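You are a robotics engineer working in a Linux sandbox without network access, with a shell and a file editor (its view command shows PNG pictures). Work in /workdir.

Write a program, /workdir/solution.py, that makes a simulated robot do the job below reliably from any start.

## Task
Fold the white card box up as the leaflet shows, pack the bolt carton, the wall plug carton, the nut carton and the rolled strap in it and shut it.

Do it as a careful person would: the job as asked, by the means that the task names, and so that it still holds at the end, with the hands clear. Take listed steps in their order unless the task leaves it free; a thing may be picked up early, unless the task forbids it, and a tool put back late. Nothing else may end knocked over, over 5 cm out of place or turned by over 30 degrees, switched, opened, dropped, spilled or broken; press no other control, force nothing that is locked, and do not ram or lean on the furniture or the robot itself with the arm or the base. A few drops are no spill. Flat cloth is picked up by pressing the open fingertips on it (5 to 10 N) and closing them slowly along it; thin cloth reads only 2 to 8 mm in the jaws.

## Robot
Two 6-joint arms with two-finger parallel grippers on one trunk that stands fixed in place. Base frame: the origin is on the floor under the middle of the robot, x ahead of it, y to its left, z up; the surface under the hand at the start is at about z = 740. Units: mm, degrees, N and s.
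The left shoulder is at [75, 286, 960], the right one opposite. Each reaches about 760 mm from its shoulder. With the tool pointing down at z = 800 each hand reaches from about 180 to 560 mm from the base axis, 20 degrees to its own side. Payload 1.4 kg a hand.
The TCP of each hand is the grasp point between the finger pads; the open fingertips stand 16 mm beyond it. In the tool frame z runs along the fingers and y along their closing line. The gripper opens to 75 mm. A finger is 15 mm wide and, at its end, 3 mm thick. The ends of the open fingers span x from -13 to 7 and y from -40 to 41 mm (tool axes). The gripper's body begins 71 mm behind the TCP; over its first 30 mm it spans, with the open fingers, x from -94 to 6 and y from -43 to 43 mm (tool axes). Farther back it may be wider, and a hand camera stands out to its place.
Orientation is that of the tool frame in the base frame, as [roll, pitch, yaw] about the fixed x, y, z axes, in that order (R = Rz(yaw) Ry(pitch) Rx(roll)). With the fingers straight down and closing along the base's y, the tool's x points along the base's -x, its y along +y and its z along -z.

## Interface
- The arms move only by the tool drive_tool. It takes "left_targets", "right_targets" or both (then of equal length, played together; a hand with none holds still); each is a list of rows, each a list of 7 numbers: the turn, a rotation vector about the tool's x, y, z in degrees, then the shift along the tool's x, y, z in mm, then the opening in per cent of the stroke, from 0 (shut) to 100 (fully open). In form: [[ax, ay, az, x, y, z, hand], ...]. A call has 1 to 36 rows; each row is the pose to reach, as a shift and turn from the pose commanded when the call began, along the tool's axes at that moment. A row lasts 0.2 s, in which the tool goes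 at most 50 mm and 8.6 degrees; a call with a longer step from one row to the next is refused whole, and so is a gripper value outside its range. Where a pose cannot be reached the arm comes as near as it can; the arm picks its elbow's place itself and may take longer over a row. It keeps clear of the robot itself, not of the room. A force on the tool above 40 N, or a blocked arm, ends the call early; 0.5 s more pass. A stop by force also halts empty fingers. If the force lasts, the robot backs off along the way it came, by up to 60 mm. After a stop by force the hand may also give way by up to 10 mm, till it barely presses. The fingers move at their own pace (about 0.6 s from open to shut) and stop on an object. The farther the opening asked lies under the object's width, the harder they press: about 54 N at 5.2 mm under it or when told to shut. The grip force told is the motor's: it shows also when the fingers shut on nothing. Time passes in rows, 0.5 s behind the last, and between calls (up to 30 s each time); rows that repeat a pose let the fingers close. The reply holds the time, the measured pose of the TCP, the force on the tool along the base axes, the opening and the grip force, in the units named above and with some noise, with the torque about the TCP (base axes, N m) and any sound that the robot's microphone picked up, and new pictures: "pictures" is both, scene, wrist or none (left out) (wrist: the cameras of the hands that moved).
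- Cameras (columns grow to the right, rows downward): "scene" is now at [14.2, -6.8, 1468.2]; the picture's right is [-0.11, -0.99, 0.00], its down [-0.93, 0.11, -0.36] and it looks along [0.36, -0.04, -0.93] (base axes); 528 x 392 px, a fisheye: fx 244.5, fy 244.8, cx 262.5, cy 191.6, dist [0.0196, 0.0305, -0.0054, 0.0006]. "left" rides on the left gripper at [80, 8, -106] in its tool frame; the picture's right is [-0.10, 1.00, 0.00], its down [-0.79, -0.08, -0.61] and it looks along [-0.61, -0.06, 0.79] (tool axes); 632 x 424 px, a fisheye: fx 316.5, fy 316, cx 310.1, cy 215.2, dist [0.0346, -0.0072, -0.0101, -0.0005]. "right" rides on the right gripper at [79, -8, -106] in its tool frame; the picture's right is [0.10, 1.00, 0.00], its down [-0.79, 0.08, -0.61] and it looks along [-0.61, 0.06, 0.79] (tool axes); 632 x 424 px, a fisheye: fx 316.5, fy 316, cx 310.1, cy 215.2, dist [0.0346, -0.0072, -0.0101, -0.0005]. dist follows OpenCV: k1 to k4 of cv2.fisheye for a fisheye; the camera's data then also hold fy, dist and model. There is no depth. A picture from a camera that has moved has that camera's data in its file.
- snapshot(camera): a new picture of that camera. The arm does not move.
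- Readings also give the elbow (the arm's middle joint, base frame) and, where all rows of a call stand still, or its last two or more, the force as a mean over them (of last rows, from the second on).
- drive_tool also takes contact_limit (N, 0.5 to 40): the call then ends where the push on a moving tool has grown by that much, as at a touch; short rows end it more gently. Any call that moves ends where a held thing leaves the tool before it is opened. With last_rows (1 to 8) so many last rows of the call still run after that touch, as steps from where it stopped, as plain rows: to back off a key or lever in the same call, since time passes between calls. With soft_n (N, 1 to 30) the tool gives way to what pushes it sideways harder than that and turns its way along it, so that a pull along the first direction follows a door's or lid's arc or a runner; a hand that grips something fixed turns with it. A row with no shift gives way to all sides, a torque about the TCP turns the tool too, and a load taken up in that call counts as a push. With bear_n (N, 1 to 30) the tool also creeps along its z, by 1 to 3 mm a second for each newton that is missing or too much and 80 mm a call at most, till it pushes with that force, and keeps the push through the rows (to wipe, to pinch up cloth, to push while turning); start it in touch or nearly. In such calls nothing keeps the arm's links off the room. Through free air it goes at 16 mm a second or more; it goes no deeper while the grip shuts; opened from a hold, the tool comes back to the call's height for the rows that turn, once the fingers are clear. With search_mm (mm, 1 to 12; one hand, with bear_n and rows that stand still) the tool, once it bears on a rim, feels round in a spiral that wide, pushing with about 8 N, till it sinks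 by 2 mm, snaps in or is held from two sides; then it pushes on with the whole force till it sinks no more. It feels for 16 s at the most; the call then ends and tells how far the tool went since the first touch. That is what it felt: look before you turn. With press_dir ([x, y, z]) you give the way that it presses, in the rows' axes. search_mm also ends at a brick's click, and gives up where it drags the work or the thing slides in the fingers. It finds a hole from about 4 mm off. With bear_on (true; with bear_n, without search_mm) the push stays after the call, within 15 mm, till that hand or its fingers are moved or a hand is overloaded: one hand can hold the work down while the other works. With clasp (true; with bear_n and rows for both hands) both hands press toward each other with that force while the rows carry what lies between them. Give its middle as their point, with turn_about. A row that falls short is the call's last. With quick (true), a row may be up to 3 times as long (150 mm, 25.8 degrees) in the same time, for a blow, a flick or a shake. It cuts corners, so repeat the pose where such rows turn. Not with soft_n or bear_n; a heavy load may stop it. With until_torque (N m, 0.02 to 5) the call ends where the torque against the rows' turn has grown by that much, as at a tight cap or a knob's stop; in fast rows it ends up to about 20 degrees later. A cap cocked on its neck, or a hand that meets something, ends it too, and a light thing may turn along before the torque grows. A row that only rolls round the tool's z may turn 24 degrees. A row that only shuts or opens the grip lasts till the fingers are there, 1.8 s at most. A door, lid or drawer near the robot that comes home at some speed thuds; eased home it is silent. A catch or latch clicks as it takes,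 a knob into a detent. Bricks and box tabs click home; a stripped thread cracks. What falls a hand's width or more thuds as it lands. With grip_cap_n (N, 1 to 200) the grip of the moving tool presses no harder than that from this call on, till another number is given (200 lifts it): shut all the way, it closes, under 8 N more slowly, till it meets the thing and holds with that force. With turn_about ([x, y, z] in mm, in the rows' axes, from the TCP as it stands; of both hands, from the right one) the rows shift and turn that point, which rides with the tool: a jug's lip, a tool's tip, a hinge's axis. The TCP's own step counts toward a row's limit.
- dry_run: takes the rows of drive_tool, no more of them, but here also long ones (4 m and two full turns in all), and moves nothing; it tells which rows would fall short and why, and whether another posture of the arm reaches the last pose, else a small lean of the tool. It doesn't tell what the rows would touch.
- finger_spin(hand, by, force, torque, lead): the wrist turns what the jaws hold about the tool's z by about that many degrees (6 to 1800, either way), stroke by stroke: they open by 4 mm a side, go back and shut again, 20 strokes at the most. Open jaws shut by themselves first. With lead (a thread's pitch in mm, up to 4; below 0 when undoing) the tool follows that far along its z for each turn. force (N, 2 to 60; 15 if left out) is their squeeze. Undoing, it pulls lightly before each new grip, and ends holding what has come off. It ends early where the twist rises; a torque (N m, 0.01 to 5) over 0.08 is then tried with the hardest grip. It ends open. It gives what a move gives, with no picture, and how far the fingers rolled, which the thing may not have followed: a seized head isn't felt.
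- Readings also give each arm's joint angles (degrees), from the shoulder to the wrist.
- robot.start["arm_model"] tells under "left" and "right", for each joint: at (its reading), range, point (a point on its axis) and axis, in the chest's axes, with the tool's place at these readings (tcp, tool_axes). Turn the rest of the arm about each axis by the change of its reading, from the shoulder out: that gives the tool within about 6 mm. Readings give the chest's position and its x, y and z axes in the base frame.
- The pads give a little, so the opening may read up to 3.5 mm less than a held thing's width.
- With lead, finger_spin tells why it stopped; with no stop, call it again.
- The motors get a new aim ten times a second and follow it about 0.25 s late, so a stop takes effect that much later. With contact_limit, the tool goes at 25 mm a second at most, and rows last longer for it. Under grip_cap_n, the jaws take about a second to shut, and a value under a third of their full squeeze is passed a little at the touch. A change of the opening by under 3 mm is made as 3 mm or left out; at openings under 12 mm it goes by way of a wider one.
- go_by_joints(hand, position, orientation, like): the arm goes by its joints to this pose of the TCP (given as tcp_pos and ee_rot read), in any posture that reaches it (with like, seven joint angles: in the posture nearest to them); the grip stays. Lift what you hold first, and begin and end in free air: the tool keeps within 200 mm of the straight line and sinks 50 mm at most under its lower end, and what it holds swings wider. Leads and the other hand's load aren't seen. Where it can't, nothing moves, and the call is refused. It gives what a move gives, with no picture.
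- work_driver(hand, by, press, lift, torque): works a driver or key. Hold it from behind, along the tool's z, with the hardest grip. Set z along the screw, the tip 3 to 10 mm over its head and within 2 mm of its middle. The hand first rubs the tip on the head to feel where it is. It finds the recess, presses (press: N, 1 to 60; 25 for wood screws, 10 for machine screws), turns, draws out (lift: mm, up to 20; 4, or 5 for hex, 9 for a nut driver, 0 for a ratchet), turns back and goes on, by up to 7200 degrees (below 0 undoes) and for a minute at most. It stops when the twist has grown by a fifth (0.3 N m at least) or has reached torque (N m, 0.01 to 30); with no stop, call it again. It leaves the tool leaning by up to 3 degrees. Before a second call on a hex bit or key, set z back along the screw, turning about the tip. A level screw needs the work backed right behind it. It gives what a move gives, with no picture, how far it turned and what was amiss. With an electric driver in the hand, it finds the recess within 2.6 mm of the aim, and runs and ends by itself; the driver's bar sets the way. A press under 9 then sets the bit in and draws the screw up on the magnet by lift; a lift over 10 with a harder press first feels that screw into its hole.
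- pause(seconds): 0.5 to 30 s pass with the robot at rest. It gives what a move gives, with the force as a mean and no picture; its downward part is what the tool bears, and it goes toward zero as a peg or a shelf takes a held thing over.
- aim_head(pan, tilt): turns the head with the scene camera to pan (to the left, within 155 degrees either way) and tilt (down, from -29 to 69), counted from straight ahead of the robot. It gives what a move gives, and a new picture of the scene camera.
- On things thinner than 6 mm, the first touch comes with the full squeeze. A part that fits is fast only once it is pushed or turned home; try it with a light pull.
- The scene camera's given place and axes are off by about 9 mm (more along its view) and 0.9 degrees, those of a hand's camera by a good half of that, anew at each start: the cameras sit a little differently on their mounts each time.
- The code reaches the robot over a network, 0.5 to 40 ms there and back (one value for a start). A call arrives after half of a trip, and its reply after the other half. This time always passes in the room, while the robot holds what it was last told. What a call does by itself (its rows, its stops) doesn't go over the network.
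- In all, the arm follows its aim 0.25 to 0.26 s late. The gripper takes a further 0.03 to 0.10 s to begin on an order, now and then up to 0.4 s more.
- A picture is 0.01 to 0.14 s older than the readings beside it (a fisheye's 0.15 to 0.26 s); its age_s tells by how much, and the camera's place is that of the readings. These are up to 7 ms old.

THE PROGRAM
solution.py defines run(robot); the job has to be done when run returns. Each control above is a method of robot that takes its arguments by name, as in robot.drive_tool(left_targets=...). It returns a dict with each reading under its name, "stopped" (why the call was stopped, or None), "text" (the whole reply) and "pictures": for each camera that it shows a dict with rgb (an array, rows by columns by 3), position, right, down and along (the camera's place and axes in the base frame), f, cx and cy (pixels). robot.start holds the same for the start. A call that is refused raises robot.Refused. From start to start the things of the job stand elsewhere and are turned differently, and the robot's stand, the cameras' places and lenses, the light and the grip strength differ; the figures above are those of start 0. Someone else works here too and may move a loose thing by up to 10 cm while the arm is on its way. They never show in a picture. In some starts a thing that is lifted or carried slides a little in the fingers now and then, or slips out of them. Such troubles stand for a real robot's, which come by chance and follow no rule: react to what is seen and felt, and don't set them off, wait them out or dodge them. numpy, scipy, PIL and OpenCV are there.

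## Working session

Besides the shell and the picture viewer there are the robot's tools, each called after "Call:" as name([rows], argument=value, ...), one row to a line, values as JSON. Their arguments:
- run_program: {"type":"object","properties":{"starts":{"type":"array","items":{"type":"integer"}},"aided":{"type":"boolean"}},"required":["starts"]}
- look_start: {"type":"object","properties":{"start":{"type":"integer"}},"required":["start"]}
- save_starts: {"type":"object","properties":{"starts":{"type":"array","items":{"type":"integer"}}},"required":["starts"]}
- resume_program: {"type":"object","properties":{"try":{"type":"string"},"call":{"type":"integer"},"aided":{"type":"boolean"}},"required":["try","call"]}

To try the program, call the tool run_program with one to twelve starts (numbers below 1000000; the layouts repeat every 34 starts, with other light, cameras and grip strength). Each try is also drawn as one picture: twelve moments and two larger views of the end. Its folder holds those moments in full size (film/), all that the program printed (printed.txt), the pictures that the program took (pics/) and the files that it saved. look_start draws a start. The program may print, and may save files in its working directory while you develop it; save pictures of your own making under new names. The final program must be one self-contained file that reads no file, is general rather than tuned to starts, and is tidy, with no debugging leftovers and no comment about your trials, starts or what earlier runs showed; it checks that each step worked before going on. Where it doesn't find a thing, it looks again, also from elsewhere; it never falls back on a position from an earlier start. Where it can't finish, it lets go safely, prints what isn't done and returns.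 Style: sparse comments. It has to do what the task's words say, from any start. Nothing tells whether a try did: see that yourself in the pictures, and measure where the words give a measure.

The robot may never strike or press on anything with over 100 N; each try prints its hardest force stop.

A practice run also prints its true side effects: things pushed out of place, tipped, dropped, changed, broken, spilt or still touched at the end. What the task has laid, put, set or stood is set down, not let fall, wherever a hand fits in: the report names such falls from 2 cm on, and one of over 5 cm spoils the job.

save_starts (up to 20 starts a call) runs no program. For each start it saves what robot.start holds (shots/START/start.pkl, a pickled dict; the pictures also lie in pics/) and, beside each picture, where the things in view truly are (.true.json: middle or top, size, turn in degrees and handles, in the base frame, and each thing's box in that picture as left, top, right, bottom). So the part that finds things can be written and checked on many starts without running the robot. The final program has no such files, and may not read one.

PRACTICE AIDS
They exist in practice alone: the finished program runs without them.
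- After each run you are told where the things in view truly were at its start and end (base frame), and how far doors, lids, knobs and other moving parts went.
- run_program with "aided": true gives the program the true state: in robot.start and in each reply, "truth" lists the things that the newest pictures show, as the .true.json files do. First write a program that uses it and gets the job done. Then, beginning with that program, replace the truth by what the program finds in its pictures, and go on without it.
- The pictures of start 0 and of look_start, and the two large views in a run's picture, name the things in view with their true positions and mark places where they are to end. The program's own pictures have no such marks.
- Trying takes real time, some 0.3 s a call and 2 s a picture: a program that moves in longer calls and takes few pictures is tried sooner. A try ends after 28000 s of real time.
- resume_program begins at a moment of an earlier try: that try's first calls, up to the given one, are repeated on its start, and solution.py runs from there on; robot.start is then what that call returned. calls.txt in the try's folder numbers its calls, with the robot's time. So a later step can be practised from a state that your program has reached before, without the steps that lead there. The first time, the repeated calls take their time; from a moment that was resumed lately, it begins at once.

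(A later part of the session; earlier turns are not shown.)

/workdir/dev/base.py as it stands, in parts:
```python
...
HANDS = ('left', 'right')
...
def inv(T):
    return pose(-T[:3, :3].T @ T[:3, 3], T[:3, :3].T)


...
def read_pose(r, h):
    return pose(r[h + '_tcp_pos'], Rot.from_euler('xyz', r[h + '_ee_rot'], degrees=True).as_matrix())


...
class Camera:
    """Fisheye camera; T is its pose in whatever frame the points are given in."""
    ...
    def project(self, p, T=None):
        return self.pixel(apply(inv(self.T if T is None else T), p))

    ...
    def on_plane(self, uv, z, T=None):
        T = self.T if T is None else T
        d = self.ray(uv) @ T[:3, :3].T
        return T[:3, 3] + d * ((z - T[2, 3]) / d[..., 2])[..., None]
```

View /workdir/pics/m.png

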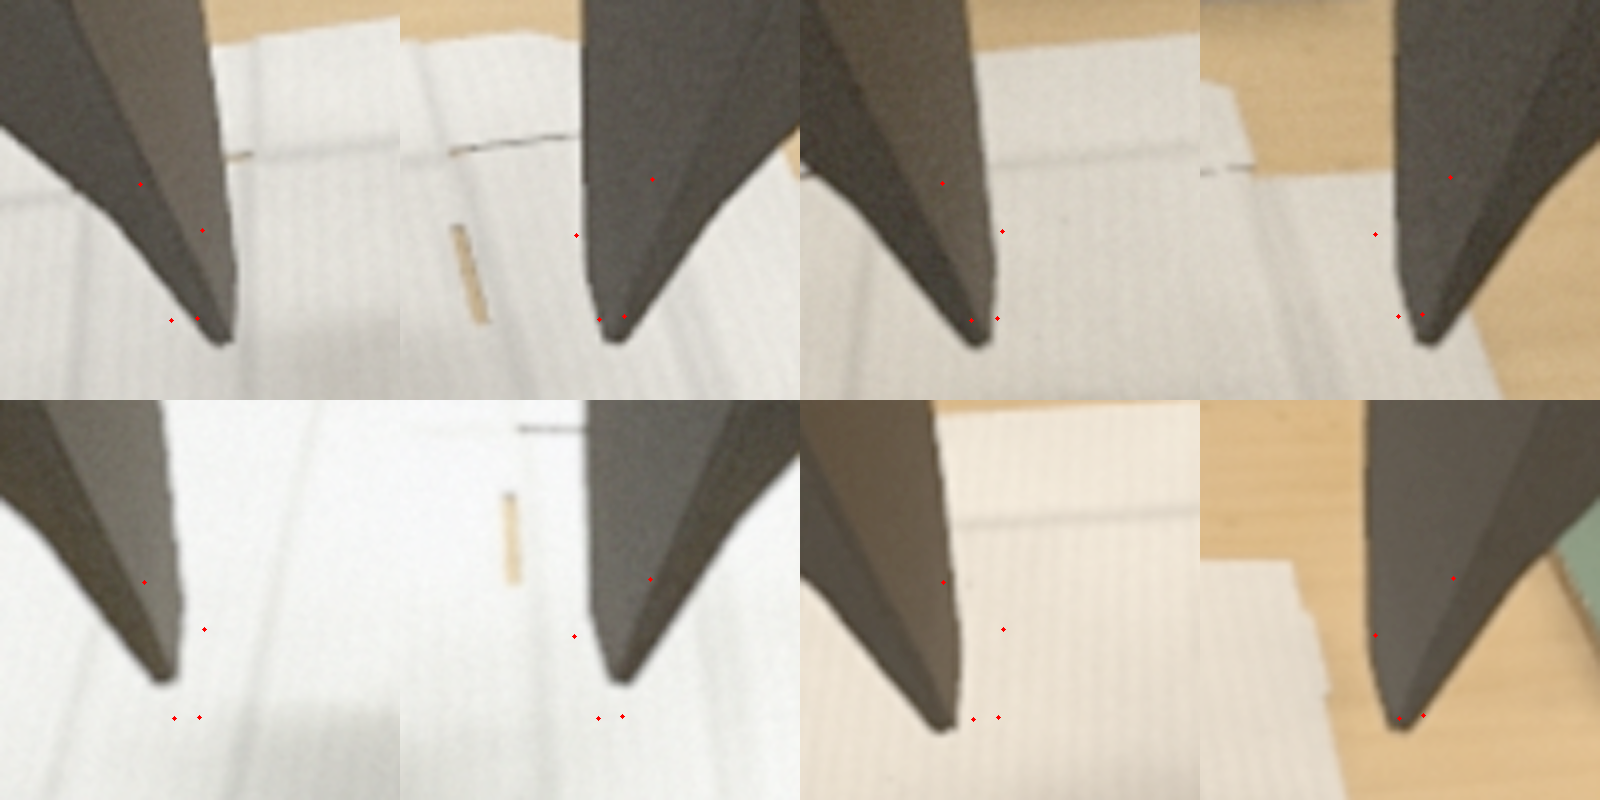

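```bash
cd /workdir && cat > dev/t_tip.py <<'EOF'
import sys,pickle,cv2,numpy as np
exec(open('dev/base.py').read())
np.set_printoptions(suppress=True,linewidth=190,precision=2)
def tip_pixel(rgb,guess):
    u,v=np.int32(guess)-[24,26]
    w=cv2.resize(rgb[v:v+56,u:u+48].max(2).astype(np.float32),None,fx=4,fy=4,interpolation=cv2.INTER_CUBIC)
    dark,light=np.percentile(w,[5,60])
    n,lab,st,_=cv2.connectedComponentsWithStats((w<(dark+light)/2).astype(np.uint8))
    k=1+st[1:,4].argmax(); top=st[k,1]
    cols=np.flatnonzero(lab[top+12]==k)
    return np.array([u,v])+(np.array([cols.mean(),top-0.5])+0.5)/4-0.5, len(cols)/4, light/dark
for h in HANDS:
    R=[]
    for n in range(34):
        s=pickle.load(open(f'shots/{n}/start.pkl','rb')); c=Camera(s['pictures'][h]); M=inv(read_pose(s,h))@c.T; row=[]
        for sg in (1,-1):
            uv,wd,ct=tip_pixel(c.rgb,c.project(np.array([7,sg*39,16.]),M))
            row+=[*c.on_plane(uv,16,M)[:2],wd,ct]
        R.append(row)
    R=np.array(R); ok=(abs(R[:,2]-np.median(R[:,2]))<1.3)&(abs(R[:,6]-np.median(R[:,6]))<1.3)
    print(h,ok.sum(),R[ok].mean(0),R[ok].std(0),'width',(R[ok,1]-R[ok,5]).mean(),(R[ok,1]-R[ok,5]).std()); print(R[0]); print(R[~ok][:6])
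print(s['pictures']['left']['right'],s['left_ee_rot'],s['left_joint angles'])
EOF
python3 dev/t_tip.py
```

```text
left 27 [  6.06  39.97   8.35   4.55   6.32 -40.15   8.37   4.56] [3.81 3.07 0.46 0.76 3.61 2.15 0.34 0.7 ] width 80.12463877750481 2.8806843419746997
[  0.77  39.32   9.     3.26   1.69 -41.68   8.75   3.64]
[[  4.17  38.14   8.25   4.21  12.66 -49.51   2.25   3.72]
 [  9.1   40.43   8.     5.04  16.24 -48.81   1.25   4.55]
 [ 12.11  40.31   8.     5.54  22.2  -44.71   4.75   4.71]
 [  5.8   48.24   6.5    3.44   5.67 -31.29   8.     4.53]
 [ -0.83  38.85   8.25   2.27   8.59 -50.94   1.75   3.16]
 [  5.85  36.16   8.     6.08  19.6  -47.35   2.5    6.  ]]
right 17 [  6.85  39.73   8.32   3.68   7.51 -40.06   8.29   3.25] [3.07 3.71 0.47 1.08 4.28 4.51 0.48 0.93] width 79.79577266273806 3.4140514395205024
[  9.44  41.88   8.25   4.71  14.99 -31.54  14.25   2.59]
[[  9.44  41.88   8.25   4.71  14.99 -31.54  14.25   2.59]
 [  6.44  43.06   8.5    3.94  20.2  -45.04  20.     2.26]
 [  9.1   35.35   8.25   4.44  20.23 -48.26   6.     2.78]
 [  0.07  34.83   8.25   4.26  18.99 -49.76   0.75   3.11]
 [ 19.8   27.23  12.75   4.54   9.19 -45.15   8.25   3.57]
 [  6.85  31.49  18.75   4.24   4.11 -34.8    7.5    3.31]]
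[ 0.11  0.99 -0.01] [-179.4, 0.3, 179.5] [21.7, 21.5, 0.0, 85.0, 73.0, 89.6, 21.2]
```

```bash
cd /workdir && cat > /tmp/z.py <<'EOF'
import sys,pickle,cv2,numpy as np,glob
ims=[]
def chroma(rgb):
    f=cv2.GaussianBlur(rgb.astype(np.float32),(0,0),1)+4
    return np.log(f[...,0]/f[...,2])
pick=[('036',(52,80,101),'l'),('042',(128,141),'r'),('049',(196,203),'l'),('050',(208,210),'s'),('051',(228,),'l'),('054',(315,323,335,360),'r')]
for run,ns,_ in pick:
    L=pickle.load(open(glob.glob(f'runs/{run}*')[0]+'/log.pkl','rb'))
    for n in ns:
        l=min((l for l in L if l['now']['pictures']),key=lambda l:abs(l['n']-n))
        c,p=list(l['now']['pictures'].items())[0]; rgb=p['rgb']
        rgb=rgb[::-1,::-1] if c!='scene' else cv2.resize(rgb[30:206,110:374],(632,424))
        ch=cv2.applyColorMap(np.uint8(np.clip((chroma(np.ascontiguousarray(rgb))+0.2)/1.0,0,1)*255),cv2.COLORMAP_JET)
        im=np.hstack([rgb[...,::-1],ch]); im=cv2.resize(im,(532,178),interpolation=cv2.INTER_AREA); cv2.putText(im,f"{run}:{l['n']}",(3,14),0,0.5,(0,0,255),1); ims.append(im)
for n in (3,22,6,25):
    rgb=pickle.load(open(f'shots/{n}/start.pkl','rb'))['pictures']['left']['rgb'][::-1,::-1]
    ch=cv2.applyColorMap(np.uint8(np.clip((chroma(np.ascontiguousarray(rgb))+0.2)/1.0,0,1)*255),cv2.COLORMAP_JET)
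    ims.append(cv2.resize(np.hstack([rgb[...,::-1],ch]),(532,178),interpolation=cv2.INTER_AREA))
cv2.imwrite('pics/m.png',np.vstack([np.hstack(ims[i:i+3]) for i in range(0,18,3)]))
EOF
python3 /tmp/z.py
```

```text
(no output)
```

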